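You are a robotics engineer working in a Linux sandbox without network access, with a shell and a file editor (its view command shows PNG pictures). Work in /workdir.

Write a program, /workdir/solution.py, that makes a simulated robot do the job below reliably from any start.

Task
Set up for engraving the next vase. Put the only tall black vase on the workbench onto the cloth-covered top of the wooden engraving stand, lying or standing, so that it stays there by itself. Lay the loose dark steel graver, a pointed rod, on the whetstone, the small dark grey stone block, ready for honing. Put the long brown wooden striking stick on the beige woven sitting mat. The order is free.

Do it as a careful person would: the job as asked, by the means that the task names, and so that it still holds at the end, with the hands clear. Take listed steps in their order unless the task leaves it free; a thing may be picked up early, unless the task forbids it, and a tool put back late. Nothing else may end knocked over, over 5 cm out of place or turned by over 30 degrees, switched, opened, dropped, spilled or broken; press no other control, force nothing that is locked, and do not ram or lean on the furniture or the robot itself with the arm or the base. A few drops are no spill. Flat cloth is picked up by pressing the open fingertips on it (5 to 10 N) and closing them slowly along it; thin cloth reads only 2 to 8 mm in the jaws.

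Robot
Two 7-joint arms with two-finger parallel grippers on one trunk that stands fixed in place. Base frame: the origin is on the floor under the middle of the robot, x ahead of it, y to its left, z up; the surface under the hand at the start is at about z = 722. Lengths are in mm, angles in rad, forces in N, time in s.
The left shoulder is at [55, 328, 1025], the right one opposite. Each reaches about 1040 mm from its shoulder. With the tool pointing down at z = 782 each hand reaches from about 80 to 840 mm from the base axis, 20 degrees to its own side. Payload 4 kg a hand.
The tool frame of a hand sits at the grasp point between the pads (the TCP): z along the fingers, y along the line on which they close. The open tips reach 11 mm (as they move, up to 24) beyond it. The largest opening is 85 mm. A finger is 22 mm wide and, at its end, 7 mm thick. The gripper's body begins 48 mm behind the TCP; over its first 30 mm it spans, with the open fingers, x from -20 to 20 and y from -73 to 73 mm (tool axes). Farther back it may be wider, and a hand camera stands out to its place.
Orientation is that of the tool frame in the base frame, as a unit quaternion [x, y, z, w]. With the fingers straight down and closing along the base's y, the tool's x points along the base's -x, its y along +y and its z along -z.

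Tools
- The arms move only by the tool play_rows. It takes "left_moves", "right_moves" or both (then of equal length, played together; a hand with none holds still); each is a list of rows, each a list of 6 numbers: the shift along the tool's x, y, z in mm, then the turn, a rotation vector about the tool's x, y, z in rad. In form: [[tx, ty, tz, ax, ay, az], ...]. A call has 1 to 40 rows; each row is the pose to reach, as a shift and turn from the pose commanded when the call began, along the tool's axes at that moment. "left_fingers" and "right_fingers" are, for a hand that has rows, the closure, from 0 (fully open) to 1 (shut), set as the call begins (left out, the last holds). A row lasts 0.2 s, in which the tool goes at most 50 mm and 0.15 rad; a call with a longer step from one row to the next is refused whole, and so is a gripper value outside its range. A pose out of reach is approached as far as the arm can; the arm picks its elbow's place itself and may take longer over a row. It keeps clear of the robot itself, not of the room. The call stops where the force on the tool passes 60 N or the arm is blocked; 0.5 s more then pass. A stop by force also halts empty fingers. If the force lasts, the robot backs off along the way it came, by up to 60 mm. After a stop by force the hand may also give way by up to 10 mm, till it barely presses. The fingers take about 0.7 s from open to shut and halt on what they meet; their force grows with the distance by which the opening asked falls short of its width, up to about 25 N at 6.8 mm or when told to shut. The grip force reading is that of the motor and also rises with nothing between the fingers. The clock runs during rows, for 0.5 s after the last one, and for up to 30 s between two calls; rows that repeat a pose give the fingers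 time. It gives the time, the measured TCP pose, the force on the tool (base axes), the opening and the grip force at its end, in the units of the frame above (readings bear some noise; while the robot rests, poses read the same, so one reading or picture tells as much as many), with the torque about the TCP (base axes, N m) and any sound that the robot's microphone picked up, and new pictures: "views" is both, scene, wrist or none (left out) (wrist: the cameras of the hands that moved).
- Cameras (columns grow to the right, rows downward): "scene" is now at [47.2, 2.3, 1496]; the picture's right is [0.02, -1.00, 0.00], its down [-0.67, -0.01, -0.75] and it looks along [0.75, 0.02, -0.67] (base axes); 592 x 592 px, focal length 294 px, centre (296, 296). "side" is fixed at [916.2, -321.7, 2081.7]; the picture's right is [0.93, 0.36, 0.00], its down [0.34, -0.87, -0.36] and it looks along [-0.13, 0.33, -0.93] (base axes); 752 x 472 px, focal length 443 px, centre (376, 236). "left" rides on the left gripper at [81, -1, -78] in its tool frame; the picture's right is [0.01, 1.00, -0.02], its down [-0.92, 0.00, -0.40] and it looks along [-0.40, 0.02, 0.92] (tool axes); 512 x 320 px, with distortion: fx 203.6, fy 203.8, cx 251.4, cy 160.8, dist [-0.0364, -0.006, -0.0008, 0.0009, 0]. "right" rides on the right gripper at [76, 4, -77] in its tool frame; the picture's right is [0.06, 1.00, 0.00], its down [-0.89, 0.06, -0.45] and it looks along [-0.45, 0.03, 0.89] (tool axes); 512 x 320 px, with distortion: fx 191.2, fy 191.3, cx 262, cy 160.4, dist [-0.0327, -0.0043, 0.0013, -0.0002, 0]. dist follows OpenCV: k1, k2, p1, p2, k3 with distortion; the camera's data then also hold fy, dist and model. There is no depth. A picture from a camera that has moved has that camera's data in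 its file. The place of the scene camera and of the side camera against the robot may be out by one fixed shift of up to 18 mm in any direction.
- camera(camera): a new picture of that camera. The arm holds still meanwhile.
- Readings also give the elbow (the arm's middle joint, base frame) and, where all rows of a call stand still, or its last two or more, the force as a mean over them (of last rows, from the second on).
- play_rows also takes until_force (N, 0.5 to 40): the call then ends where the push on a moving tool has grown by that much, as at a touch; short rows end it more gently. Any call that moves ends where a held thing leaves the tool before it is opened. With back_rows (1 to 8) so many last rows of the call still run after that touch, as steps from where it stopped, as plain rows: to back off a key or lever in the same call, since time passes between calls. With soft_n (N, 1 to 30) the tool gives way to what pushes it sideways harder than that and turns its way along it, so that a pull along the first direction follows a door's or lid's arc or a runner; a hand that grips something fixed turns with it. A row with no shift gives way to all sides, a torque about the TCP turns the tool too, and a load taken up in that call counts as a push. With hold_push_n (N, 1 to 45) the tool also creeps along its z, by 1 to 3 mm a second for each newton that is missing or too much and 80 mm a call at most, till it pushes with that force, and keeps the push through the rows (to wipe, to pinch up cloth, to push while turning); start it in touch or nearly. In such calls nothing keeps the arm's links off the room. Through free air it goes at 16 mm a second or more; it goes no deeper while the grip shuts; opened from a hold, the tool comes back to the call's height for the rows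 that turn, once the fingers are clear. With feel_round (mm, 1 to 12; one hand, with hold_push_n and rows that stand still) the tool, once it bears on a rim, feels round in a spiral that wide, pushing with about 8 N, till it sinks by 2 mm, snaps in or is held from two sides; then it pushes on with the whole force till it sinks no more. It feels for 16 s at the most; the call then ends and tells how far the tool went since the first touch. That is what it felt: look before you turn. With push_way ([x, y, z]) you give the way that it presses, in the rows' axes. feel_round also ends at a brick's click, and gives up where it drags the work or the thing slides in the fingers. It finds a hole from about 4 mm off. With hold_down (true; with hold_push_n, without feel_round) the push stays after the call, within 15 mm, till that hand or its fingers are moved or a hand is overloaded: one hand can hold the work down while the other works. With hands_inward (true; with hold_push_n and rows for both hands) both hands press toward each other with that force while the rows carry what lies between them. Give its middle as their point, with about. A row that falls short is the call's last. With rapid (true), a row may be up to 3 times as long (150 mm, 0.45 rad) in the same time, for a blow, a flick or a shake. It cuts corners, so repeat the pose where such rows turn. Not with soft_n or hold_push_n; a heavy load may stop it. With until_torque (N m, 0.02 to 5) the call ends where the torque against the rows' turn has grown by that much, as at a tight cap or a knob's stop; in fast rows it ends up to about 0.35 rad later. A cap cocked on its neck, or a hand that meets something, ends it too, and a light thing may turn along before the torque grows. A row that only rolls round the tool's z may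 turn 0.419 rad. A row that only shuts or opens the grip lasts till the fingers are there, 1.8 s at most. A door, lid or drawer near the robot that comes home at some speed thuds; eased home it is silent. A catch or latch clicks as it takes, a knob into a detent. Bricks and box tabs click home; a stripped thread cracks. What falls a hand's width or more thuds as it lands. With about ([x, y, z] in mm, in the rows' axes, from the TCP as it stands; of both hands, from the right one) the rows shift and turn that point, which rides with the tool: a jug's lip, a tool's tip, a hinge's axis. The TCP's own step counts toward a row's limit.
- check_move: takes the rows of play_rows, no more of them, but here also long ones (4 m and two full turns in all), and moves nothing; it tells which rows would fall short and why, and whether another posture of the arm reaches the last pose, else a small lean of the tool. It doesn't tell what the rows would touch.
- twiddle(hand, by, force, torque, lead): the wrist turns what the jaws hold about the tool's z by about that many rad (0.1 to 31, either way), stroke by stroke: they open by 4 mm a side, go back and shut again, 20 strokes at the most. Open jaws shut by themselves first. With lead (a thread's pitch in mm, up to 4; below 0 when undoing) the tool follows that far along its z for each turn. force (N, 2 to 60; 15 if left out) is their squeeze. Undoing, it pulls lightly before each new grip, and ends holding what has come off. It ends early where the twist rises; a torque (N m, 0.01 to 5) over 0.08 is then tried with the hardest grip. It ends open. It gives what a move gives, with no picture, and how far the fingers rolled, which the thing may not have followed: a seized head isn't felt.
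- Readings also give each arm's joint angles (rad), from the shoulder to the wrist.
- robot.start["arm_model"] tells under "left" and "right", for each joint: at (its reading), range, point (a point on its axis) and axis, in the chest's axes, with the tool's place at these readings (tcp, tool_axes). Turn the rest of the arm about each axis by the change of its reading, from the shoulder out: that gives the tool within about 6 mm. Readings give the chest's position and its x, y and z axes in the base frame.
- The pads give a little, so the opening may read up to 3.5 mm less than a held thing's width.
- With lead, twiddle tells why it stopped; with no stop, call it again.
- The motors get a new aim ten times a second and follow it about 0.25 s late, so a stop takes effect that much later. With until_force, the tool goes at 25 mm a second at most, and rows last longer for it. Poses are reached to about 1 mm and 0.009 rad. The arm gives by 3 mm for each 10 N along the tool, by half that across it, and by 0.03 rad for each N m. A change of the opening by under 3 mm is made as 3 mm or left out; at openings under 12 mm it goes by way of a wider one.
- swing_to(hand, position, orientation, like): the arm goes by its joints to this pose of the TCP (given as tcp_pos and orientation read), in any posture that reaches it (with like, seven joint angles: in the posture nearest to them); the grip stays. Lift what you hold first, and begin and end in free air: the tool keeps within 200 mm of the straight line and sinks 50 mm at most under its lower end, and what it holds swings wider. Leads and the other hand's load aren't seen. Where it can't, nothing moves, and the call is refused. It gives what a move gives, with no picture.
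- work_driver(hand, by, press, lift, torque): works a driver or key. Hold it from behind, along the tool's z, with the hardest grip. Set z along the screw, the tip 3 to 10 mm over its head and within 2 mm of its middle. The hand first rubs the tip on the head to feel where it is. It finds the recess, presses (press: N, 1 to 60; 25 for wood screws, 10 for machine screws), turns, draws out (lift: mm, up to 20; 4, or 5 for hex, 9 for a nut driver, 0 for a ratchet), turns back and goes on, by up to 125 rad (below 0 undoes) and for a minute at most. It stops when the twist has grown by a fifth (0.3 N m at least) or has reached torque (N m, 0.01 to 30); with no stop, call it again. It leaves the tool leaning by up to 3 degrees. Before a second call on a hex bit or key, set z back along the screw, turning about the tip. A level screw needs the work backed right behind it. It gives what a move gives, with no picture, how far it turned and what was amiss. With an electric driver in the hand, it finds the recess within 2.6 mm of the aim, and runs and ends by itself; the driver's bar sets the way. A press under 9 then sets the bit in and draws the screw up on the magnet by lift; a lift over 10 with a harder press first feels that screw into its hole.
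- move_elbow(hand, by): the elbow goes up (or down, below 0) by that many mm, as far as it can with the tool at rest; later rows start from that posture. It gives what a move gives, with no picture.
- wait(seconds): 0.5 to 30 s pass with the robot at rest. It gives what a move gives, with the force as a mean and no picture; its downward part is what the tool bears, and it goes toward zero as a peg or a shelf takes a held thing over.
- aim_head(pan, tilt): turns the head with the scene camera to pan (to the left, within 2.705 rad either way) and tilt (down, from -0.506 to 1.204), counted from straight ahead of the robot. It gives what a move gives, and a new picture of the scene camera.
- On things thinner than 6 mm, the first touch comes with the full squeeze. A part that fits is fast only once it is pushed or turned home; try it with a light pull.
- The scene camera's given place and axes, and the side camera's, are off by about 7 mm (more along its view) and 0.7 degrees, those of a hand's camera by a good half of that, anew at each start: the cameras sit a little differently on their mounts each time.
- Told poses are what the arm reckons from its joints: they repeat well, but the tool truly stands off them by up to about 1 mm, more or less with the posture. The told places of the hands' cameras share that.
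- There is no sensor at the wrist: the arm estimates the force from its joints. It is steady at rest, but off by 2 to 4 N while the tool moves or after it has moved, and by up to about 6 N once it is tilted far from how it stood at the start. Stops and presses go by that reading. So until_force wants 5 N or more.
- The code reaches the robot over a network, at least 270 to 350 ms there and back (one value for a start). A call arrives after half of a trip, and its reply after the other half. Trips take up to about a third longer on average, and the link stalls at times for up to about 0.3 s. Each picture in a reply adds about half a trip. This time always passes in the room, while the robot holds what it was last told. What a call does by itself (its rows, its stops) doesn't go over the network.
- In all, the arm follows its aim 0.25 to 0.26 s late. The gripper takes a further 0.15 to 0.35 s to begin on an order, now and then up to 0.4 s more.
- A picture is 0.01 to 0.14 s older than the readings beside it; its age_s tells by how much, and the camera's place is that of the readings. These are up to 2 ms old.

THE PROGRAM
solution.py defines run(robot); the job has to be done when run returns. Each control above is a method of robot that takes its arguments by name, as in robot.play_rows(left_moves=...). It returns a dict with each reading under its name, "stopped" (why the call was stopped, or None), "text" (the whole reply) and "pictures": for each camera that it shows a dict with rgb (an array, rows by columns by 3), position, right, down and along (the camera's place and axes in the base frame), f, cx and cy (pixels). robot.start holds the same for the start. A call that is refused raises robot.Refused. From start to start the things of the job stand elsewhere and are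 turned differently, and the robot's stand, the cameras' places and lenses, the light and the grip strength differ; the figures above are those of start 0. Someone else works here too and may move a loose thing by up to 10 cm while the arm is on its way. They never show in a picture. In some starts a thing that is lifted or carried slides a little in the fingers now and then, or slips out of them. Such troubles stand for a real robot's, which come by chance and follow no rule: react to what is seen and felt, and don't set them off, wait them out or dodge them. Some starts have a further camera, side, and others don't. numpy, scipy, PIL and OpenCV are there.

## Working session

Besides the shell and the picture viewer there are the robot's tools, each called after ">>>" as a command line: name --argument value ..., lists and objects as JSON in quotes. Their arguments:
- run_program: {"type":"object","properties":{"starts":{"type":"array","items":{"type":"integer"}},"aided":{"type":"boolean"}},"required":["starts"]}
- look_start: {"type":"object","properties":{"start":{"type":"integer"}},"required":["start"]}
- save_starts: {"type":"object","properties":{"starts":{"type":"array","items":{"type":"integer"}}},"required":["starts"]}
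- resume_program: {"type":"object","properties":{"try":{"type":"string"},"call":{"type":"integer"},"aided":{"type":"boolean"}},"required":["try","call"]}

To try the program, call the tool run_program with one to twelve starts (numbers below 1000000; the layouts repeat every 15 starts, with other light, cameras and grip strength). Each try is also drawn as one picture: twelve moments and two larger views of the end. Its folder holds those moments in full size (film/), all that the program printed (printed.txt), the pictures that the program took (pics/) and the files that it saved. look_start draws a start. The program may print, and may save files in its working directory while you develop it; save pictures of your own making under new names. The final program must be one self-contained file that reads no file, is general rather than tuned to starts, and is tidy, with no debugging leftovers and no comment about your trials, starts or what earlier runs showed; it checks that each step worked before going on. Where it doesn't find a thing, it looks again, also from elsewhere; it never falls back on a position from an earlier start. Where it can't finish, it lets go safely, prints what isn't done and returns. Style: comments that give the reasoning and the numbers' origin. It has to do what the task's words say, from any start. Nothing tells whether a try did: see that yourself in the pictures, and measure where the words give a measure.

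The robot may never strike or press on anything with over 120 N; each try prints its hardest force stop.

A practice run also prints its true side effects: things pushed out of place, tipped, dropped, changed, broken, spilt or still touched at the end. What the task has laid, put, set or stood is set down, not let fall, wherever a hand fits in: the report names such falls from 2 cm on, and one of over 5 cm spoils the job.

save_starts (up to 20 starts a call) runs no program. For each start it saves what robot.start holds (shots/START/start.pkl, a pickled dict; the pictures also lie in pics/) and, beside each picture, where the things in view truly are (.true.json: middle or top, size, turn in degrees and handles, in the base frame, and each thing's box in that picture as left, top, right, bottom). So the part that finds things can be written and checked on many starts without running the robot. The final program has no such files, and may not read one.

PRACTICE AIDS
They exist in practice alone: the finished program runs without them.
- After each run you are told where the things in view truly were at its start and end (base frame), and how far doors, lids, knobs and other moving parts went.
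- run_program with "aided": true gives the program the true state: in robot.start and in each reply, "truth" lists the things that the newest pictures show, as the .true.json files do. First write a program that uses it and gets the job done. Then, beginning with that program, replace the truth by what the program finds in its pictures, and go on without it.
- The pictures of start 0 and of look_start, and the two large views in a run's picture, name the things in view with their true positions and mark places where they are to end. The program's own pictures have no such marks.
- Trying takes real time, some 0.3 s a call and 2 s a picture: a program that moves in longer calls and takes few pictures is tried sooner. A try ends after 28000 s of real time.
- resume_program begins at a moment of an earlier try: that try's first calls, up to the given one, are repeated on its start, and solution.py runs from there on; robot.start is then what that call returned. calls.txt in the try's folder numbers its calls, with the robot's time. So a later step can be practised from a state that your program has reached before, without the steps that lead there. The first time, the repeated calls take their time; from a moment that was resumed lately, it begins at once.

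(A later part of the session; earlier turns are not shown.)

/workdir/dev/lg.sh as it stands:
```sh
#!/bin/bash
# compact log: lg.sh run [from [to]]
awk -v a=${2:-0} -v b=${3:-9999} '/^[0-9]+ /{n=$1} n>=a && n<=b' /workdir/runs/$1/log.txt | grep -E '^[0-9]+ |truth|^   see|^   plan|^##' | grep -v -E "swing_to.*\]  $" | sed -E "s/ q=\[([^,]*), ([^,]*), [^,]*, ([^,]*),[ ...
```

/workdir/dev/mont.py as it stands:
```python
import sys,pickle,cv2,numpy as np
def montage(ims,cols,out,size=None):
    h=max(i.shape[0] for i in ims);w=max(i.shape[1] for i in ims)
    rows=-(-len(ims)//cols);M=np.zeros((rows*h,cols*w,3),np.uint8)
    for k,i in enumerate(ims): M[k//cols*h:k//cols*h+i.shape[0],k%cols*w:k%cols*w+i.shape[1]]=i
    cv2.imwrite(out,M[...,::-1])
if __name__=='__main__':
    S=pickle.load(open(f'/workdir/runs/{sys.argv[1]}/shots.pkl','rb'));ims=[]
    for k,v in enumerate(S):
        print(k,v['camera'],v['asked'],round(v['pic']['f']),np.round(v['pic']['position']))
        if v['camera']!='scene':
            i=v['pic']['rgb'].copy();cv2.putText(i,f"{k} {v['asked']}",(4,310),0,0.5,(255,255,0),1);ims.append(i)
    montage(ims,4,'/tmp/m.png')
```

>>> run_program --starts '[199,200,201,202,203,204,205,206,207,208,209,224]'

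```text
start 199: the program ran to its end; ended at 477 s after 212 calls; force stops 0; side effects: none; picture: runs/018_start199/film.png
truly, at the start (base frame, mm): plain vase middle [819.0, -340.0, 913.0], turned -57.0 degrees; engraving stand top [968.0, 203.0, 1048.0], turned -91.0 degrees; graver middle [405.0, -111.0, 716.0], turned -45.0 degrees; whetstone middle [659.0, -364.0, 721.0], turned 17.0 degrees; striking stick middle [1120.0, -55.0, 726.0], turned 46.0 degrees; sitting mat middle [614.0, 132.0, 712.0], its own corners [[495.0, 410.0, 712.0], [479.0, -145.0, 712.0], [740.0, -124.0, 712.0], [748.0, 388.0, 712.0]], 100% lying open; earphone case lid middle [543.0, -379.0, 728.0], turned to 28.0 degrees (shut 0.0, open 100.0); earphone case middle [534.0, -351.0, 723.0], turned -163.0 degrees
truly, at the end (base frame, mm): plain vase middle [868.0, 252.0, 1244.0], turned 17.0 degrees; engraving stand top [968.0, 203.0, 1048.0], turned -91.0 degrees; graver middle [669.0, -361.0, 734.0], turned 16.0 degrees; whetstone middle [659.0, -363.0, 721.0], turned 17.0 degrees; striking stick middle [601.0, 136.0, 728.0], turned 85.0 degrees; sitting mat middle [615.0, 132.0, 712.0], its own corners [[495.0, 410.0, 712.0], [479.0, -144.0, 712.0], [740.0, -125.0, 712.0], [748.0, 388.0, 712.0]], 100% lying open
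truly, parts that move: earphone case lid turns from 0 (shut) to 100 (open) degrees: 28 at the start, -0 to 28 on the way, 28 at the end; earphone case lid turns from 0 (shut) to 100 (open) degrees: -0 at the start, -0 to -0 on the way, -0 at the end; earphone case lid turns from 0 (shut) to 100 (open) degrees: 28 at the start, 28 to 28 on the way, 28 at the end; dividers leg turns from 2 (shut) to 80 (open) degrees: 52 at the start, 52 to 52 on the way, 52 at the end; earphone case ring turns from 0 (shut) to 75 (open) degrees: -0.1 at the start, -0.1 to -0.1 on the way, -0.1 at the end
Vase, stick and graver are in their places.
cpu 20

start 200: the program ran to its end; ended at 428 s after 177 calls; force stops 0; side effects: none; picture: runs/018_start200/film.png
truly, at the start (base frame, mm): plain vase middle [825.0, -655.0, 926.0], turned -58.0 degrees; engraving stand top [989.0, -117.0, 1061.0], turned -92.0 degrees; graver middle [467.0, -517.0, 729.0], turned -91.0 degrees; whetstone middle [706.0, -617.0, 733.0], turned -85.0 degrees; striking stick middle [1023.0, -443.0, 740.0], turned -21.0 degrees; sitting mat middle [634.0, -177.0, 725.0], its own corners [[523.0, 105.0, 725.0], [491.0, -450.0, 725.0], [753.0, -437.0, 725.0], [776.0, 75.0, 725.0]], 100% lying open
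truly, at the end (base frame, mm): plain vase middle [887.0, -168.0, 1258.0], turned -15.0 degrees; engraving stand top [989.0, -117.0, 1061.0], turned -92.0 degrees; graver middle [705.0, -629.0, 745.0], turned -87.0 degrees; whetstone middle [706.0, -617.0, 733.0], turned -85.0 degrees; striking stick middle [614.0, -181.0, 742.0], turned -92.0 degrees; sitting mat middle [634.0, -177.0, 725.0], its own corners [[523.0, 105.0, 725.0], [491.0, -449.0, 725.0], [753.0, -437.0, 725.0], [776.0, 75.0, 725.0]], 100% lying open
truly, parts that move: earphone case lid turns from 0 (shut) to 100 (open) degrees: 27.9 at the start, 27.9 to 27.9 on the way, 27.9 at the end; earphone case lid turns from 0 (shut) to 100 (open) degrees: -0 at the start, -0 to -0 on the way, -0 at the end; earphone case lid turns from 0 (shut) to 100 (open) degrees: -0 at the start, -0 to 27.9 on the way, 27.9 at the end; dividers leg turns from 2 (shut) to 80 (open) degrees: 52 at the start, 52 to 52 on the way, 52 at the end; earphone case ring turns from 0 (shut) to 75 (open) degrees: -0.2 at the start, -0.2 to -0.2 on the way, -0.2 at the end; earphone case ring turns from 0 (shut) to 75 (open) degrees: -0.1 at the start, -0.1 to -0.1 on the way, -0.1 at the end; earphone case ring turns from 0 (shut) to 75 (open) degrees: -0.1 at the start, -0.1 to -0.1 on the way, -0.1 at the end
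Setback: no arm can get at the graver.
Vase, stick and graver are in their places.
cpu 27

start 201: the program ran to its end; ended at 493 s after 212 calls; force stops 0; side effects: none; picture: runs/018_start201/film.png
truly, at the start (base frame, mm): plain vase middle [884.0, -242.0, 915.0], turned -51.0 degrees; engraving stand top [981.0, 312.0, 1050.0], turned -85.0 degrees; graver middle [493.0, -146.0, 717.0], turned 72.0 degrees; whetstone middle [717.0, -237.0, 722.0], turned 78.0 degrees; striking stick middle [1117.0, 19.0, 729.0], turned 18.0 degrees; sitting mat middle [636.0, 208.0, 713.0], its own corners [[491.0, 474.0, 714.0], [528.0, -80.0, 714.0], [786.0, -35.0, 714.0], [746.0, 476.0, 714.0]], 100% lying open
truly, at the end (base frame, mm): plain vase middle [901.0, 353.0, 1247.0], turned 2.0 degrees; engraving stand top [981.0, 312.0, 1050.0], turned -85.0 degrees; graver middle [720.0, -226.0, 734.0], turned 77.0 degrees; whetstone middle [717.0, -236.0, 722.0], turned 78.0 degrees; striking stick middle [618.0, 205.0, 731.0], turned 95.0 degrees; sitting mat middle [636.0, 208.0, 713.0], its own corners [[491.0, 474.0, 714.0], [528.0, -80.0, 714.0], [786.0, -35.0, 714.0], [746.0, 476.0, 714.0]], 100% lying open
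truly, parts that move: earphone case lid turns from 0 (shut) to 100 (open) degrees: -0 at the start, -0 to 28 on the way, 28 at the end; earphone case lid turns from 0 (shut) to 100 (open) degrees: -0 at the start, -0 to -0 on the way, -0 at the end; earphone case lid turns from 0 (shut) to 100 (open) degrees: 28 at the start, 28 to 28 on the way, 28 at the end; dividers leg turns from 2 (shut) to 80 (open) degrees: 52 at the start, 52 to 52 on the way, 52 at the end; earphone case ring turns from 0 (shut) to 75 (open) degrees: -0 at the start, -0 to -0 on the way, -0 at the end; earphone case ring turns from 0 (shut) to 75 (open) degrees: -0 at the start, -0 to -0 on the way, -0 at the end; earphone case ring turns from 0 (shut) to 75 (open) degrees: -0 at the start, -0 to -0 on the way, -0 at the end
Vase, stick and graver are in their places.
cpu 22

start 202: the program ran to its end; ended at 458 s after 201 calls; force stops 0; side effects: none; picture: runs/018_start202/film.png
truly, at the start (base frame, mm): plain vase middle [900.0, -226.0, 930.0], turned -50.0 degrees; engraving stand top [986.0, 331.0, 1065.0], turned -84.0 degrees; graver middle [386.0, 61.0, 732.0], turned -126.0 degrees; whetstone middle [707.0, -248.0, 737.0], turned 6.0 degrees; striking stick middle [977.0, -16.0, 744.0], turned 42.0 degrees; sitting mat middle [643.0, 220.0, 729.0], its own corners [[493.0, 483.0, 729.0], [540.0, -70.0, 729.0], [797.0, -20.0, 729.0], [747.0, 490.0, 729.0]], 100% lying open
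truly, at the end (base frame, mm): plain vase middle [893.0, 371.0, 1261.0], turned 3.0 degrees; engraving stand top [986.0, 331.0, 1065.0], turned -84.0 degrees; graver middle [698.0, -250.0, 751.0], turned -174.0 degrees; whetstone middle [707.0, -248.0, 737.0], turned 6.0 degrees; striking stick middle [631.0, 217.0, 746.0], turned 97.0 degrees; sitting mat middle [643.0, 220.0, 729.0], its own corners [[493.0, 483.0, 729.0], [540.0, -70.0, 729.0], [797.0, -20.0, 729.0], [747.0, 490.0, 729.0]], 100% lying open
truly, parts that move: earphone case lid turns from 0 (shut) to 100 (open) degrees: -0 at the start, -0 to 28 on the way, 28 at the end; earphone case lid turns from 0 (shut) to 100 (open) degrees: -0 at the start, -0 to -0 on the way, -0 at the end; earphone case lid turns from 0 (shut) to 100 (open) degrees: 28 at the start, 28 to 28 on the way, 28 at the end; dividers leg turns from 2 (shut) to 80 (open) degrees: 52 at the start, 52 to 52 on the way, 52 at the end; earphone case ring turns from 0 (shut) to 75 (open) degrees: -0 at the start, -0.1 to -0 on the way, -0.1 at the end; earphone case ring turns from 0 (shut) to 75 (open) degrees: -0 at the start, -0 to -0 on the way, -0 at the end; earphone case ring turns from 0 (shut) to 75 (open) degrees: -0 at the start, -0.1 to -0 on the way, -0.1 at the end
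Vase, stick and graver are in their places.
cpu 19

start 203: the program ran to its end; ended at 478 s after 201 calls; force stops 0; side effects: none; picture: runs/018_start203/film.png
truly, at the start (base frame, mm): plain vase middle [833.0, -167.0, 924.0], turned -56.0 degrees; engraving stand top [979.0, 376.0, 1059.0], turned -90.0 degrees; graver middle [252.0, -101.0, 727.0], turned -90.0 degrees; whetstone middle [673.0, -108.0, 732.0], turned 155.0 degrees; striking stick middle [1019.0, 108.0, 737.0], turned 156.0 degrees; sitting mat middle [626.0, 303.0, 723.0], its own corners [[505.0, 581.0, 723.0], [492.0, 26.0, 723.0], [753.0, 48.0, 723.0], [758.0, 560.0, 723.0]], 100% lying open
truly, at the end (base frame, mm): plain vase middle [892.0, 420.0, 1256.0], turned -24.0 degrees; engraving stand top [979.0, 376.0, 1059.0], turned -90.0 degrees; graver middle [682.0, -113.0, 745.0], turned -26.0 degrees; whetstone middle [674.0, -109.0, 732.0], turned 154.0 degrees; striking stick middle [602.0, 296.0, 739.0], turned -83.0 degrees; sitting mat middle [626.0, 303.0, 723.0], its own corners [[505.0, 580.0, 723.0], [492.0, 26.0, 723.0], [753.0, 47.0, 723.0], [758.0, 559.0, 723.0]], 100% lying open
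truly, parts that move: earphone case lid turns from 0 (shut) to 100 (open) degrees: -0 at the start, -0 to 28 on the way, 28 at the end; earphone case lid turns from 0 (shut) to 100 (open) degrees: -0 at the start, -0 to -0 on the way, -0 at the end; earphone case lid turns from 0 (shut) to 100 (open) degrees: 28 at the start, 28 to 28 on the way, 28 at the end; dividers leg turns from 2 (shut) to 80 (open) degrees: 52 at the start, 52 to 52 on the way, 52 at the end; earphone case ring turns from 0 (shut) to 75 (open) degrees: -0 at the start, -0 to -0 on the way, -0 at the end; earphone case ring turns from 0 (shut) to 75 (open) degrees: -0 at the start, -0 to -0 on the way, -0 at the end; earphone case ring turns from 0 (shut) to 75 (open) degrees: -0 at the start, -0 to -0 on the way, -0 at the end
Vase, stick and graver are in their places.
cpu 23

start 204: the program ran to its end; ended at 478 s after 206 calls; force stops 0; side effects: none; picture: runs/018_start204/film.png
truly, at the start (base frame, mm): plain vase middle [862.0, -47.0, 932.0], turned -49.0 degrees; engraving stand top [938.0, 511.0, 1067.0], turned -83.0 degrees; graver middle [397.0, -6.0, 734.0], turned -107.0 degrees; whetstone middle [724.0, -71.0, 739.0], turned 109.0 degrees; striking stick middle [1030.0, 284.0, 745.0], turned -22.0 degrees; sitting mat middle [597.0, 394.0, 731.0], its own corners [[442.0, 654.0, 731.0], [499.0, 102.0, 731.0], [755.0, 156.0, 731.0], [696.0, 665.0, 731.0]], 100% lying open; felt pad middle [499.0, -511.0, 740.0]
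truly, at the end (base frame, mm): plain vase middle [822.0, 542.0, 1261.0], turned -40.0 degrees; engraving stand top [938.0, 511.0, 1067.0], turned -83.0 degrees; graver middle [728.0, -81.0, 753.0], turned -72.0 degrees; whetstone middle [725.0, -71.0, 740.0], turned 108.0 degrees; striking stick middle [577.0, 391.0, 747.0], turned -84.0 degrees; sitting mat middle [597.0, 394.0, 731.0], its own corners [[442.0, 654.0, 731.0], [499.0, 102.0, 731.0], [755.0, 156.0, 731.0], [696.0, 665.0, 731.0]], 100% lying open
truly, parts that move: earphone case lid turns from 0 (shut) to 100 (open) degrees: -0 at the start, -0 to 28 on the way, 28 at the end; dividers leg turns from 2 (shut) to 80 (open) degrees: 52 at the start, 52 to 52 on the way, 52 at the end; earphone case lid turns from 0 (shut) to 100 (open) degrees: 28 at the start, 28 to 28 on the way, 28 at the end; earphone case lid turns from 0 (shut) to 100 (open) degrees: -0 at the start, -0 to -0 on the way, -0 at the end; earphone case ring turns from 0 (shut) to 75 (open) degrees: -0 at the start, -0 to -0 on the way, -0 at the end; earphone case ring turns from 0 (shut) to 75 (open) degrees: -0 at the start, -0 to -0 on the way, -0 at the end; earphone case ring turns from 0 (shut) to 75 (open) degrees: -0 at the start, -0 to -0 on the way, -0 at the end
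Vase, stick and graver are in their places.
cpu 22

start 205: the program ran to its end; ended at 500 s after 214 calls; force stops 0; side effects: none; picture: runs/018_start205/film.png
truly, at the start (base frame, mm): plain vase middle [852.0, -170.0, 917.0], turned -51.0 degrees; engraving stand top [944.0, 385.0, 1052.0], turned -85.0 degrees; graver middle [331.0, 58.0, 720.0], turned 178.0 degrees; whetstone middle [681.0, -140.0, 724.0], turned 118.0 degrees; striking stick middle [1037.0, 116.0, 730.0], turned -138.0 degrees; sitting mat middle [600.0, 279.0, 716.0], its own corners [[453.0, 544.0, 716.0], [494.0, -10.0, 716.0], [751.0, 36.0, 716.0], [708.0, 547.0, 716.0]], 100% lying open
truly, at the end (base frame, mm): plain vase middle [842.0, 430.0, 1248.0], turned -19.0 degrees; engraving stand top [944.0, 385.0, 1052.0], turned -85.0 degrees; graver middle [677.0, -133.0, 736.0], turned 117.0 degrees; whetstone middle [681.0, -140.0, 724.0], turned 118.0 degrees; striking stick middle [577.0, 281.0, 732.0], turned -84.0 degrees; sitting mat middle [600.0, 279.0, 716.0], its own corners [[453.0, 544.0, 716.0], [494.0, -10.0, 716.0], [751.0, 36.0, 716.0], [708.0, 547.0, 716.0]], 100% lying open
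truly, parts that move: earphone case lid turns from 0 (shut) to 100 (open) degrees: -0 at the start, -0 to 28 on the way, 28 at the end; earphone case lid turns from 0 (shut) to 100 (open) degrees: -0 at the start, -0 to -0 on the way, -0 at the end; earphone case lid turns from 0 (shut) to 100 (open) degrees: 28 at the start, 28 to 28 on the way, 28 at the end; dividers leg turns from 2 (shut) to 80 (open) degrees: 52 at the start, 52 to 52 on the way, 52 at the end; earphone case ring turns from 0 (shut) to 75 (open) degrees: -0 at the start, -0 to -0 on the way, -0 at the end; earphone case ring turns from 0 (shut) to 75 (open) degrees: -0 at the start, -0 to -0 on the way, -0 at the end; earphone case ring turns from 0 (shut) to 75 (open) degrees: -0 at the start, -0 to -0 on the way, -0 at the end
Vase, stick and graver are in their places.
cpu 22

start 206: the program ran to its end; ended at 477 s after 207 calls; force stops 1, the hardest at 60 N; side effects: none; picture: runs/018_start206/film.png
truly, at the start (base frame, mm): plain vase middle [816.0, -322.0, 924.0], turned -59.0 degrees; engraving stand top [986.0, 214.0, 1059.0], turned -93.0 degrees; graver middle [372.0, 87.0, 726.0], turned 13.0 degrees; whetstone middle [638.0, -299.0, 731.0], turned -83.0 degrees; striking stick middle [1018.0, -96.0, 737.0], turned -66.0 degrees; sitting mat middle [630.0, 157.0, 722.0], its own corners [[522.0, 441.0, 723.0], [484.0, -113.0, 723.0], [745.0, -104.0, 723.0], [774.0, 408.0, 723.0]], 100% lying open; earphone case lid middle [537.0, -347.0, 737.0], turned to 28.0 degrees (shut 0.0, open 100.0); earphone case middle [530.0, -323.0, 732.0], turned -165.0 degrees
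truly, at the end (base frame, mm): plain vase middle [904.0, 270.0, 1256.0], turned 14.0 degrees; engraving stand top [986.0, 214.0, 1059.0], turned -93.0 degrees; graver middle [640.0, -290.0, 743.0], turned 98.0 degrees; whetstone middle [639.0, -297.0, 731.0], turned -82.0 degrees; striking stick middle [609.0, 159.0, 739.0], turned 87.0 degrees; sitting mat middle [630.0, 157.0, 722.0], its own corners [[522.0, 440.0, 723.0], [484.0, -113.0, 723.0], [745.0, -104.0, 723.0], [774.0, 408.0, 723.0]], 100% lying open
truly, parts that move: earphone case lid turns from 0 (shut) to 100 (open) degrees: 28 at the start, -0 to 28 on the way, 28 at the end; earphone case lid turns from 0 (shut) to 100 (open) degrees: -0 at the start, -0 to -0 on the way, -0 at the end; earphone case lid turns from 0 (shut) to 100 (open) degrees: 28 at the start, 28 to 28 on the way, 28 at the end; dividers leg turns from 2 (shut) to 80 (open) degrees: 52 at the start, 52 to 52 on the way, 52 at the end; earphone case ring turns from 0 (shut) to 75 (open) degrees: -0 at the start, -0 to -0 on the way, -0 at the end
Vase, stick and graver are in their places.
cpu 21

start 207: the simulator could not run this start; take another

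start 208: the program ran to its end; ended at 440 s after 193 calls; force stops 0; side effects: none; picture: runs/018_start208/film.png
truly, at the start (base frame, mm): plain vase middle [869.0, -178.0, 930.0], turned -50.0 degrees; engraving stand top [953.0, 379.0, 1065.0], turned -84.0 degrees; graver middle [380.0, 62.0, 732.0], turned 115.0 degrees; whetstone middle [700.0, -207.0, 736.0], turned 29.0 degrees; striking stick middle [905.0, 91.0, 744.0], turned 7.0 degrees; sitting mat middle [610.0, 267.0, 728.0], its own corners [[459.0, 530.0, 728.0], [508.0, -23.0, 728.0], [765.0, 27.0, 728.0], [713.0, 537.0, 728.0]], 100% lying open
truly, at the end (base frame, mm): plain vase middle [849.0, 421.0, 1262.0], turned -15.0 degrees; engraving stand top [953.0, 379.0, 1065.0], turned -84.0 degrees; graver middle [711.0, -201.0, 748.0], turned 29.0 degrees; whetstone middle [699.0, -207.0, 736.0], turned 29.0 degrees; striking stick middle [589.0, 260.0, 746.0], turned -83.0 degrees; sitting mat middle [610.0, 267.0, 728.0], its own corners [[459.0, 529.0, 728.0], [508.0, -23.0, 728.0], [765.0, 27.0, 728.0], [713.0, 537.0, 728.0]], 100% lying open
truly, parts that move: earphone case lid turns from 0 (shut) to 100 (open) degrees: -0 at the start, -0 to 28 on the way, 28 at the end; earphone case lid turns from 0 (shut) to 100 (open) degrees: -0 at the start, -0 to -0 on the way, -0 at the end; earphone case lid turns from 0 (shut) to 100 (open) degrees: 28 at the start, 28 to 28 on the way, 28 at the end; dividers leg turns from 2 (shut) to 80 (open) degrees: 52 at the start, 52 to 52 on the way, 52 at the end; earphone case ring turns from 0 (shut) to 75 (open) degrees: -0 at the start, -0 to -0 on the way, -0 at the end
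Vase, stick and graver are in their places.
cpu 19

start 209: the program ran to its end; ended at 484 s after 210 calls; force stops 0; side effects: none; picture: runs/018_start209/film.png
truly, at the start (base frame, mm): plain vase middle [812.0, -398.0, 929.0], turned -61.0 degrees; engraving stand top [1002.0, 132.0, 1064.0], turned -95.0 degrees; graver middle [449.0, -43.0, 732.0], turned -108.0 degrees; whetstone middle [660.0, -330.0, 736.0], turned 117.0 degrees; striking stick middle [1085.0, -165.0, 743.0], turned -76.0 degrees; sitting mat middle [644.0, 89.0, 728.0], its own corners [[547.0, 376.0, 728.0], [488.0, -177.0, 728.0], [750.0, -177.0, 728.0], [797.0, 334.0, 728.0]], 100% lying open; earphone case middle [527.0, -388.0, 738.0], turned -167.0 degrees; earphone case lid middle [533.0, -412.0, 742.0], turned to 28.0 degrees (shut 0.0, open 100.0)
truly, at the end (base frame, mm): plain vase middle [883.0, 190.0, 1257.0], turned 12.0 degrees; engraving stand top [1002.0, 132.0, 1064.0], turned -95.0 degrees; graver middle [664.0, -338.0, 749.0], turned -62.0 degrees; whetstone middle [660.0, -330.0, 736.0], turned 117.0 degrees; striking stick middle [622.0, 93.0, 746.0], turned 85.0 degrees; sitting mat middle [644.0, 89.0, 728.0], its own corners [[546.0, 375.0, 728.0], [488.0, -176.0, 728.0], [750.0, -177.0, 728.0], [797.0, 334.0, 728.0]], 100% lying open
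truly, parts that move: earphone case lid turns from 0 (shut) to 100 (open) degrees: 28 at the start, -0 to 28 on the way, 28 at the end; earphone case lid turns from 0 (shut) to 100 (open) degrees: -0 at the start, -0 to -0 on the way, -0 at the end; earphone case lid turns from 0 (shut) to 100 (open) degrees: 28 at the start, 28 to 28 on the way, 28 at the end; dividers leg turns from 2 (shut) to 80 (open) degrees: 52 at the start, 52 to 52 on the way, 52 at the end; earphone case ring turns from 0 (shut) to 75 (open) degrees: -0 at the start, -0 to -0 on the way, -0 at the end; earphone case ring turns from 0 (shut) to 75 (open) degrees: -0 at the start, -0 to -0 on the way, -0 at the end; earphone case ring turns from 0 (shut) to 75 (open) degrees: -0 at the start, -0 to -0 on the way, -0 at the end
Vase, stick and graver are in their places.
cpu 29

start 224: the program ran to its end; ended at 501 s after 211 calls; force stops 0; side effects: none; picture: runs/018_start224/film.png
truly, at the start (base frame, mm): plain vase middle [812.0, -398.0, 929.0], turned -61.0 degrees; engraving stand top [1002.0, 132.0, 1064.0], turned -95.0 degrees; graver middle [449.0, -43.0, 732.0], turned -108.0 degrees; whetstone middle [660.0, -330.0, 736.0], turned 117.0 degrees; striking stick middle [1085.0, -165.0, 743.0], turned -76.0 degrees; sitting mat middle [644.0, 89.0, 728.0], its own corners [[547.0, 376.0, 728.0], [488.0, -177.0, 728.0], [750.0, -177.0, 728.0], [797.0, 334.0, 728.0]], 100% lying open; earphone case middle [527.0, -388.0, 738.0], turned -167.0 degrees; earphone case lid middle [533.0, -412.0, 742.0], turned to 28.0 degrees (shut 0.0, open 100.0)
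truly, at the end (base frame, mm): plain vase middle [903.0, 188.0, 1259.0], turned 16.0 degrees; engraving stand top [1002.0, 132.0, 1064.0], turned -95.0 degrees; graver middle [663.0, -338.0, 748.0], turned -62.0 degrees; whetstone middle [660.0, -330.0, 736.0], turned 117.0 degrees; striking stick middle [629.0, 96.0, 746.0], turned 86.0 degrees; sitting mat middle [644.0, 89.0, 728.0], its own corners [[547.0, 375.0, 728.0], [488.0, -176.0, 728.0], [750.0, -177.0, 728.0], [797.0, 333.0, 728.0]], 100% lying open
truly, parts that move: earphone case lid turns from 0 (shut) to 100 (open) degrees: 28 at the start, -0 to 28 on the way, 28 at the end; earphone case lid turns from 0 (shut) to 100 (open) degrees: -0 at the start, -0 to -0 on the way, -0 at the end; earphone case lid turns from 0 (shut) to 100 (open) degrees: 28 at the start, 28 to 28 on the way, 28 at the end; dividers leg turns from 2 (shut) to 80 (open) degrees: 52 at the start, 52 to 52 on the way, 52 at the end; earphone case ring turns from 0 (shut) to 75 (open) degrees: -0 at the start, -0 to -0 on the way, -0 at the end; earphone case ring turns from 0 (shut) to 75 (open) degrees: -0 at the start, -0 to -0 on the way, -0 at the end; earphone case ring turns from 0 (shut) to 75 (open) degrees: -0 at the start, -0 to -0 on the way, -0 at the end
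Vase, stick and graver are in their places.
cpu 29
```

```bash
cd /workdir && grep -n -E "60|passed" runs/018_start206/log.txt | grep -i -E "stopped" | cut -c1-420; echo; grep -E "stopped" runs/018_start206/log.txt | sed -E 's/q=\[[^]]*\]//' | cut -c1-330; echo; grep -B8 -A8 "Setback" runs/018_start200/log.txt | sed -E 's/q=\[[^]]*\]//' | cut -c1-170
```

```text
80:60 t=137.2 play_rows right {'until_force': 8} p=[669.0, -31.5, 1073.0] F=[-3.2, 0.4, -4.6] w=44.4 q=[0.007, 0.695, -0.25, 1.998, 0.686, -1.107, -0.157] stopped in row 18 (right hand): the force on the tool changed by as much as was asked; the commanded pose now lies on the row's line, as far along as the tool got 
231:175 t=413.0 play_rows right {'until_force': 5} p=[640.3, -299.5, 762.1] F=[1.6, -0.7, -0.6] w=10.8 q=[-0.152, 0.981, -0.4, 1.33, 0.429, 0.908, 1.349] stopped in row 9 (right hand): the force on the tool passed its limit at 60 N (the readings are from after the stop); the commanded pose is now the measured one 

15 t=40.9 play_rows left {'until_force': 6} p=[566.0, 59.1, 746.4] F=[1.2, 0.2, 1.8] w=0.0  stopped in row 14 (left hand): the force on the tool changed by as much as was asked; the commanded pose now lies on the row's line, as far along as the tool got 
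60 t=137.2 play_rows right {'until_force': 8} p=[669.0, -31.5, 1073.0] F=[-3.2, 0.4, -4.6] w=44.4  stopped in row 18 (right hand): the force on the tool changed by as much as was asked; the commanded pose now lies on the row's line, as far along as the tool got 
93 t=212.5 play_rows left {'until_force': 8} p=[888.6, 271.1, 1400.4] F=[-1.5, -1.5, -2.1] w=44.4  stopped in row 19 (left hand): the force on the tool changed by as much as was asked; the commanded pose now lies on the row's line, as far along as the tool got 
114 t=262.7 play_rows right {'until_force': 5} p=[982.4, -0.8, 769.6] F=[-0.6, -0.8, -0.9] w=0.0  stopped in row 16 (right hand): the force on the tool changed by as much as was asked; the commanded pose now lies on the row's line, as far along as the tool got 
136 t=329.4 play_rows right {'until_force': 7} p=[610.8, 170.9, 754.7] F=[-1.1, -2.5, 0.6] w=39.6  stopped in row 24 (right hand): the force on the tool changed by as much as was asked; the commanded pose now lies on the row's line, as far along as the tool got 
166 t=395.7 play_rows right {'until_force': 6} p=[362.2, 83.8, 742.4] F=[1.3, -2.7, -0.4] w=45.1  stopped in row 13 (right hand): the force on the tool changed by as much as was asked; the commanded pose now lies on the row's line, as far along as the tool got 
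175 t=413.0 play_rows right {'until_force': 5} p=[640.3, -299.5, 762.1] F=[1.6, -0.7, -0.6] w=10.8  stopped in row 9 (right hand): the force on the tool passed its limit at 60 N (the readings are from after the stop); the commanded pose is now the measured one 

109 camera {'camera': 'right'}
   see #18 right stone 150 p=[708, -616, 724] yaw=-86 k=0.94 s=0.81/0.42
110 t=285.9 swing_to right {} p=[526.0, -648.7, 864.5] F=[0.1, 3.5, -0.1] w=84.8   
111 t=288.7 swing_to right {} p=[435.6, -705.4, 939.2] F=[-0.1, 0.3, -1.2] w=84.8   
112 t=291.3 swing_to right {} p=[318.8, -706.9, 1040.8] F=[-0.1, 0.4, 0.6] w=84.8   
113 t=294.0 swing_to right {} p=[198.6, -640.1, 1155.1] F=[-1.5, -1.0, 2.3] w=84.8   
114 camera {'camera': 'scene'}
   see #19 scene graver all p=[1032, -100, 724] yaw=-1 k=1.00 s=0.61/0.55
## Setback: no arm can get at the graver.
115 camera {'camera': 'scene'}
   see #20 scene stone all p=[711, -617, 724] yaw=-89 k=0.93 s=0.76/0.55
116 t=301.2 swing_to right {} p=[318.8, -707.4, 1040.5] F=[-1.2, 1.1, 2.9] w=84.8   
117 t=303.9 swing_to right {} p=[435.8, -706.5, 939.2] F=[-2.3, 0.9, 0.8] w=84.8   
118 t=306.6 swing_to right {} p=[525.2, -650.2, 863.8] F=[-1.4, 2.7, 0.7] w=84.8   
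119 t=309.2 swing_to right {} p=[575.3, -557.0, 823.8] F=[1.6, 2.0, -0.4] w=84.8   
120 wait {'seconds': 0.5}
121 camera {'camera': 'right'}
```

```bash
cd /workdir && for s in 204 209 224; do echo == $s; grep -E "see .* stand 150" runs/018_start$s/log.txt | head -1; grep -E "plan vase" runs/018_start$s/log.txt | tail -1; n=$(grep -E "^[0-9]+ .*until_force': 8.*w=4[0-9]\.[0-9] .*stopped" runs/018_start$s/log.txt | tail -1 | cut -d' ' -f1); dev/lg.sh 018_start$s $((n-8)) $((n+5)); done; ls runs/018_start209/film | head -20
```

```text
== 204
   see #4 left stand 150 p=[942, 515, 730] yaw=7 k=1.00 s=0.76/0.42
   plan vase ('left', 'carry', [-103.0, 49.0, 682.0])
81 t=179.9 left {uf8} p=[664.6 222.4 1079.8] F=[-2.6 -0.9 -0.1] w=85.3 el=1.915  
82 t=182.3 left f1.0 p=[664.3 222.2 1080.0] F=[-2.7 -1.0 -0.1] w=44.3 el=1.916  
83 t=183.6 left p=[664.5 221.5 1085.0] F=[-2.5 -1.4 -8.4] w=44.3 el=1.913  
84 t=185.1 left p=[666.8 223.7 1097.0] F=[-2.0 -0.9 -8.0] w=44.3 el=1.906  
85 t=189.9 left p=[665.1 223.1 1470.6] F=[-1.4 -1.1 -7.2] w=44.3 el=1.171  
86 t=195.8 left p=[832.3 551.2 1472.0] F=[-1.0 -1.6 -8.9] w=44.1 el=0.984  
87 t=197.9 left p=[833.5 551.3 1451.8] F=[-0.3 -0.3 -6.3] w=44.1 el=1.072  
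88 cam scene
   see #16 scene stand 10 p=[928 508 730] yaw=6 k=1.00 s=0.77/-inf
   see #16 scene stand 150 p=[928 508 730] yaw=6 k=1.00 s=0.77/0.92
89 t=203.0 left {uf8} p=[831.3 550.7 1411.9] F=[-1.5 -1.4 -2.1] w=44.1 el=1.218 TOUCH r18
90 t=205.7 left f0.39 p=[832.2 550.5 1410.1] F=[-1.3 -1.0 0.5] w=51.2 el=1.22  
91 t=207.3 left f0.0 p=[832.2 550.5 1410.1] F=[-1.2 -0.8 0.4] w=85.3 el=1.22  
92 t=210.6 left p=[718.3 519.4 1399.9] F=[-1.5 -0.3 0.4] w=85.3 el=1.651  
== 209
   see #4 left stand 150 p=[1006, 131, 728] yaw=-5 k=1.00 s=0.75/0.42
   plan vase ('left', 'carry', [-124.0, 48.0, 680.0])
85 t=184.0 left {uf8} p=[670.6 -98.3 1077.7] F=[-1.4 0.0 -0.4] w=85.2 el=1.873  
86 t=186.1 left f1.0 p=[670.6 -98.0 1077.9] F=[-1.3 0.1 -0.4] w=44.0 el=1.873  
87 t=187.3 left p=[670.6 -97.7 1082.1] F=[-1.9 -1.2 -8.4] w=44.0 el=1.871  
88 t=188.7 left p=[671.8 -99.0 1095.5] F=[-2.8 -0.3 -7.7] w=44.0 el=1.859  
89 t=194.9 left p=[670.9 -97.4 1468.1] F=[-0.4 -0.7 -8.8] w=44.0 el=1.154  
90 t=200.3 left p=[885.9 190.3 1467.7] F=[-1.1 -1.2 -8.9] w=44.0 el=0.857  
91 t=201.7 left p=[887.4 191.7 1447.4] F=[-0.8 0.3 -8.7] w=44.0 el=0.92  
92 cam scene
   see #16 scene stand 10 p=[983 124 728] yaw=-6 k=1.00 s=0.79/-inf
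   see #16 scene stand 150 p=[983 124 728] yaw=-6 k=1.00 s=0.79/0.94
93 t=206.5 left {uf8} p=[885.7 192.0 1406.7] F=[-1.9 -1.1 -3.1] w=44.0 el=1.061 TOUCH r18
94 t=209.1 left f0.4 p=[887.8 191.7 1404.7] F=[-1.6 -0.8 0.4] w=50.8 el=1.052  
95 t=210.6 left f0.0 p=[887.3 191.5 1405.6] F=[-2.0 -0.9 0.3] w=85.2 el=1.052  
96 t=213.8 left p=[770.1 211.8 1395.1] F=[-1.7 -0.2 -0.4] w=85.2 el=1.517  
== 224
   see #4 left stand 150 p=[1009, 133, 728] yaw=-5 k=1.00 s=0.78/0.42
   plan vase ('left', 'carry', [-124.0, 48.0, 680.0])
85 t=186.6 left {uf8} p=[681.8 -97.0 1077.3] F=[-4.3 -2.6 0.1] w=84.8 el=1.834  
86 t=189.1 left f1.0 p=[681.4 -97.1 1077.1] F=[-4.2 -2.8 0.1] w=43.6 el=1.836  
87 t=190.3 left p=[681.7 -96.9 1083.0] F=[-3.3 -2.3 -8.1] w=43.6 el=1.833  
88 t=191.9 left p=[684.1 -99.3 1094.8] F=[-3.6 -3.7 -6.8] w=43.6 el=1.815  
89 t=197.9 left p=[684.5 -99.3 1467.2] F=[-3.1 -2.5 -8.3] w=43.6 el=1.075  
90 t=202.4 left p=[891.8 190.6 1467.0] F=[-3.7 -3.0 -7.1] w=43.6 el=0.799  
91 t=204.6 left p=[890.2 192.1 1447.4] F=[-2.6 -2.4 -6.4] w=43.6 el=0.883  
92 cam scene
   see #16 scene stand 10 p=[993 134 728] yaw=-5 k=1.00 s=0.78/-inf
   see #16 scene stand 150 p=[993 134 728] yaw=-5 k=1.00 s=0.78/0.93
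93 t=209.7 left {uf8} p=[889.4 191.7 1405.5] F=[-3.3 -3.3 -2.3] w=43.6 el=1.038 TOUCH r18
94 t=212.2 left f0.40 p=[890.2 192.1 1402.7] F=[-4.2 -2.8 1.2] w=50.8 el=1.04  
95 t=213.6 left f0.0 p=[890.1 191.6 1403.9] F=[-4.2 -2.4 0.5] w=85.1 el=1.037  
96 t=216.8 left p=[773.0 211.9 1394.2] F=[-3.5 -3.2 0.9] w=85.1 el=1.501  
00_0s.png
01_31s.png
02_54s.png
03_85s.png
04_118s.png
05_154s.png
06_200s.png
07_257s.png
08_363s.png
09_437s.png
10_465s.png
11_484s.png
```

```bash
cd /workdir && for r in runs/018_* runs/017_*; do echo -n "$r: "; grep -E "see .* vase all p=\[[0-9-]+, [0-9-]+, 10" $r/log.txt 2>/dev/null | sed -E 's/.*p=(\[[^]]*\]).*s=([0-9.]+).*/\1 \2/' | tr '\n' ' '; echo; done; dev/lg.sh 018_start209 76 86; dev/lg.sh 018_start206 170 182
```

```text
runs/018_start199: [879, 249, 1042] 0.87 [879, 249, 1042] 0.87 
runs/018_start200: [945, -166, 1059] 0.82 [946, -166, 1059] 0.83 
runs/018_start201: [926, 356, 1046] 0.87 [926, 356, 1046] 0.87 
runs/018_start202: [856, 339, 1055] 0.73 [856, 339, 1055] 0.73 
runs/018_start203: [920, 416, 1057] 0.89 [920, 416, 1057] 0.89 
runs/018_start204: [832, 540, 1059] 0.83 [832, 540, 1059] 0.83 
runs/018_start205: [889, 451, 1049] 0.84 [888, 450, 1049] 0.85 
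runs/018_start206: [928, 273, 1055] 0.86 [928, 273, 1055] 0.87 
runs/018_start208: [845, 399, 1057] 0.73 [845, 399, 1057] 0.73 
runs/018_start209: [872, 175, 1054] 0.81 [874, 176, 1055] 0.81 
runs/018_start224: [910, 185, 1058] 0.82 [910, 185, 1058] 0.82 
runs/017_start101: [926, 274, 1055] 0.83 [926, 274, 1055] 0.83 
runs/017_start102: [907, -58, 1047] 0.89 [907, -58, 1048] 0.89 
runs/017_start103: [878, 410, 1059] 0.85 [876, 409, 1058] 0.84 
runs/017_start104: [891, 174, 1055] 0.78 [892, 174, 1056] 0.78 
runs/017_start105: [908, 265, 1058] 0.87 [909, 265, 1058] 0.87 
runs/017_start106: [899, 200, 1060] 0.87 [900, 200, 1060] 0.87 
runs/017_start107: [854, 298, 1046] 0.85 [854, 298, 1046] 0.85 
runs/017_start108: [925, 276, 1063] 0.85 [925, 276, 1063] 0.85 
runs/017_start109: [918, 263, 1046] 0.84 [918, 263, 1046] 0.83 
runs/017_start110: [894, -163, 1055] 0.84 [889, -163, 1054] 0.84 
runs/017_start111: [890, 348, 1044] 0.76 [891, 348, 1044] 0.76 
runs/017_start112: [931, 379, 1062] 0.85 [931, 379, 1062] 0.85 
76 wait {'seconds': 0.5}
77 cam left
   see #13 left vase 150 p=[676 -101 728] yaw=0 k=1.00 s=0.74/0.42
   plan vase ('left' 'carry' [-124.0 48.0 680.0])
79 t=175.4 left {uf8} p=[605.3 -53.2 1077.7] F=[-2.7 0.6 -0.3] w=85.2 el=2.138  
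80 wait {'seconds': 0.5}
81 cam left
   see #14 left vase 10 p=[673 -100 728] yaw=0 k=1.00 s=0.72/0.25
   see #14 left vase 150 p=[673 -100 728] yaw=0 k=1.00 s=0.72/0.87
82 t=179.6 left {uf8} p=[636.5 -73.8 1077.0] F=[-2.8 -0.8 0.6] w=85.2 el=2.016  
83 wait {'seconds': 0.5}
84 cam left
   see #15 left vase 10 p=[674 -101 728] yaw=0 k=1.00 s=0.65/0.25
   see #15 left vase 150 p=[674 -101 728] yaw=0 k=1.00 s=0.65/0.80
85 t=184.0 left {uf8} p=[670.6 -98.3 1077.7] F=[-1.4 0.0 -0.4] w=85.2 el=1.873  
86 t=186.1 left f1.0 p=[670.6 -98.0 1077.9] F=[-1.3 0.1 -0.4] w=44.0 el=1.873  
170 t=405.6 right p=[640.4 -298.8 821.4] F=[0.9 -0.9 -3.1] w=10.8 el=1.274  
171 wait {'seconds': 0.5}
172 cam right
   see #31 right stone 150 p=[639 -299 721] yaw=97 k=0.99 s=0.76/0.42
173 t=408.9 right p=[639.3 -299.6 824.2] F=[1.1 -1.0 -2.7] w=10.8 el=1.279  
174 t=410.3 right p=[638.5 -299.9 778.2] F=[0.0 -0.4 -0.5] w=10.8 el=1.323  
175 t=413.0 right {uf5} p=[640.3 -299.5 762.1] F=[1.6 -0.7 -0.6] w=10.8 el=1.33 stopped in row 9 (right hand): the force on the tool passed its limit at 60 N (the readings are from after the stop); th
176 wait {'seconds': 0.5}
177 cam right
   see #32 right stone 10 p=[641 -298 721] yaw=98 k=1.00 s=0.73/0.25
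   see #32 right stone 150 p=[641 -298 721] yaw=98 k=1.00 s=0.73/0.88
178 t=416.7 right f0.79 p=[640.2 -299.4 762.3] F=[1.8 0.0 -0.5] w=17.6 el=1.33  
179 t=418.2 right f0.58 p=[640.4 -299.2 762.3] F=[2.4 0.3 -0.3] w=35.6 el=1.328  
180 t=420.9 right p=[638.7 -299.5 843.1] F=[1.6 0.4 -0.5] w=35.6 el=1.265  
```

```bash
cd /workdir && K=1.5 C=2 timeout 100 python3 dev/rb.py 018_start209:16 018_start224:16 018_start209:17 018_start224:17
```

```text
(no output)
```

View /tmp/m.png

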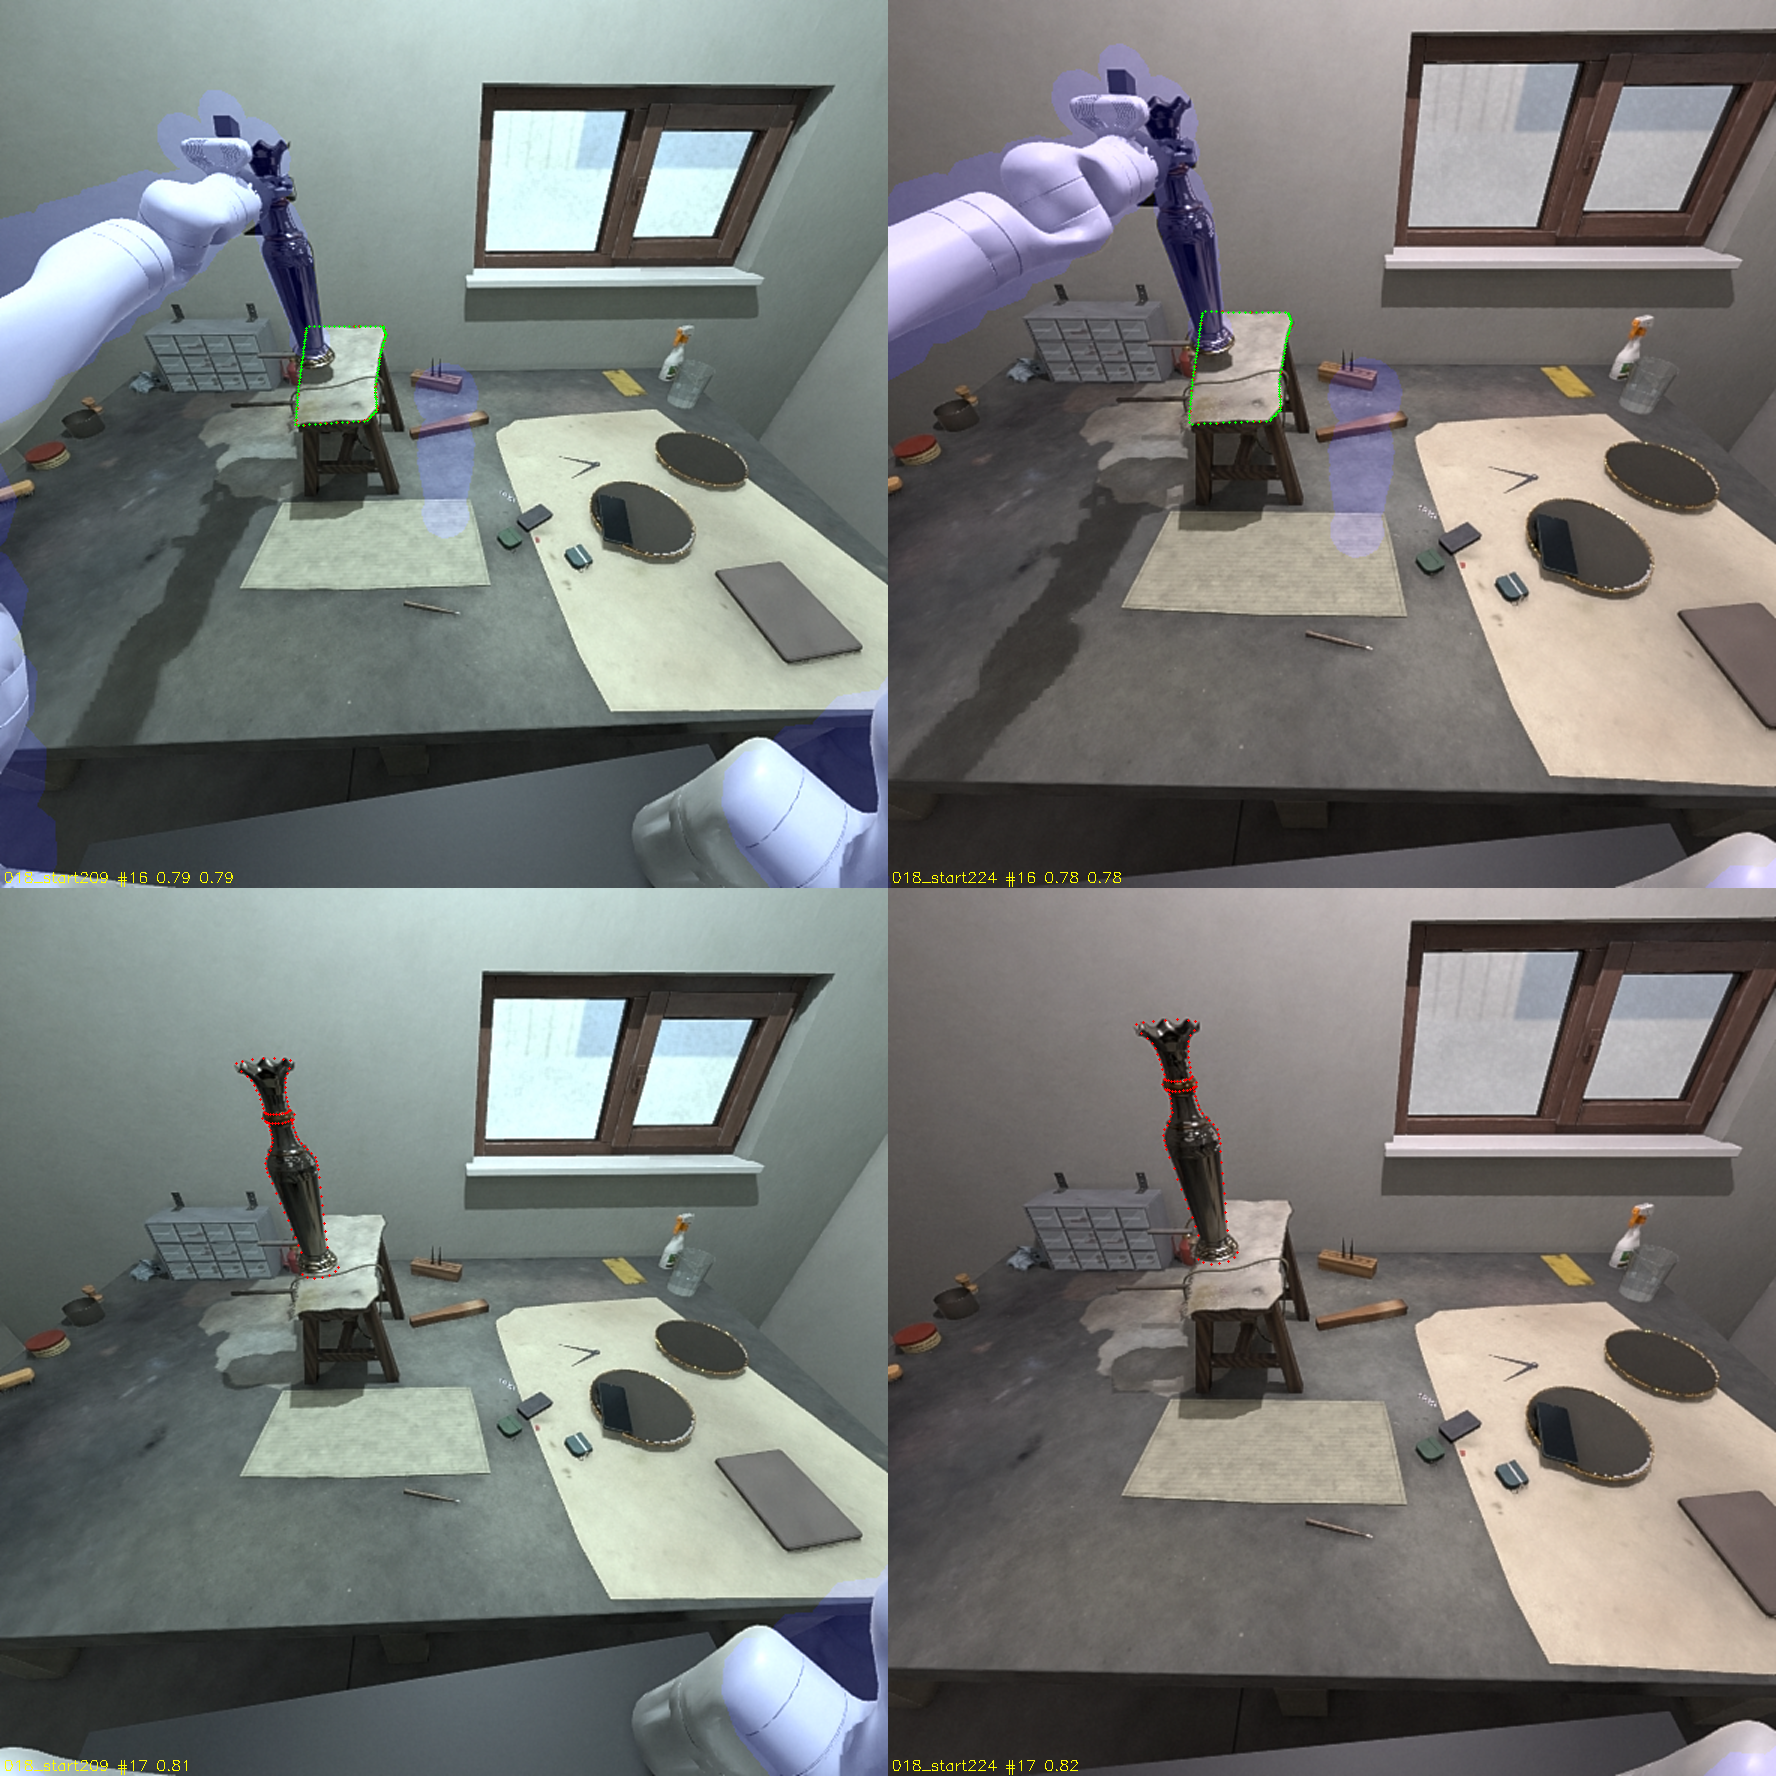

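```bash
cd /workdir && grep -E "see .* graver" runs/018_start200/log.txt; for r in runs/018_* runs/017_* runs/016_*; do grep -E "see .* graver all" $r/log.txt 2>/dev/null| sed -E 's/.*s=([0-9.]+).*/\1/' | tr '\n' ' '; done; K=1.3 C=2 timeout 100 python3 dev/rb.py 018_start200:19,22
```

```text
   see #19 scene graver all p=[1032, -100, 724] yaw=-1 k=1.00 s=0.61/0.55
   see #21 right graver 30 p=[679, -604, 740] yaw=-88 k=0.96 s=0.29/0.42
   see #22 scene graver all p=[467, -504, 724] yaw=89 k=1.01 s=0.59/0.55
   see #23 right graver 150 p=[467, -518, 724] yaw=-91 k=1.00 s=0.83/0.42
   see #24 right graver 10 p=[467, -517, 724] yaw=-91 k=1.01 s=0.84/0.25
   see #24 right graver 150 p=[467, -517, 724] yaw=-91 k=1.01 s=0.84/0.99
   see #28 right graver 30 p=[705, -615, 740] yaw=94 k=0.98 s=0.60/0.42
   see #32 right graver 30 p=[705, -629, 740] yaw=-88 k=1.00 s=0.62/0.42
0.66 0.61 0.59 0.73 0.73 0.76 0.71 0.71 0.67 0.85 0.70 0.79 0.59 0.58 0.75 0.78 0.62 0.65 0.81 0.78 0.63 0.72 0.66 0.64 0.69 0.66 0.69 0.68 0.87 0.76 0.65 0.82 
```

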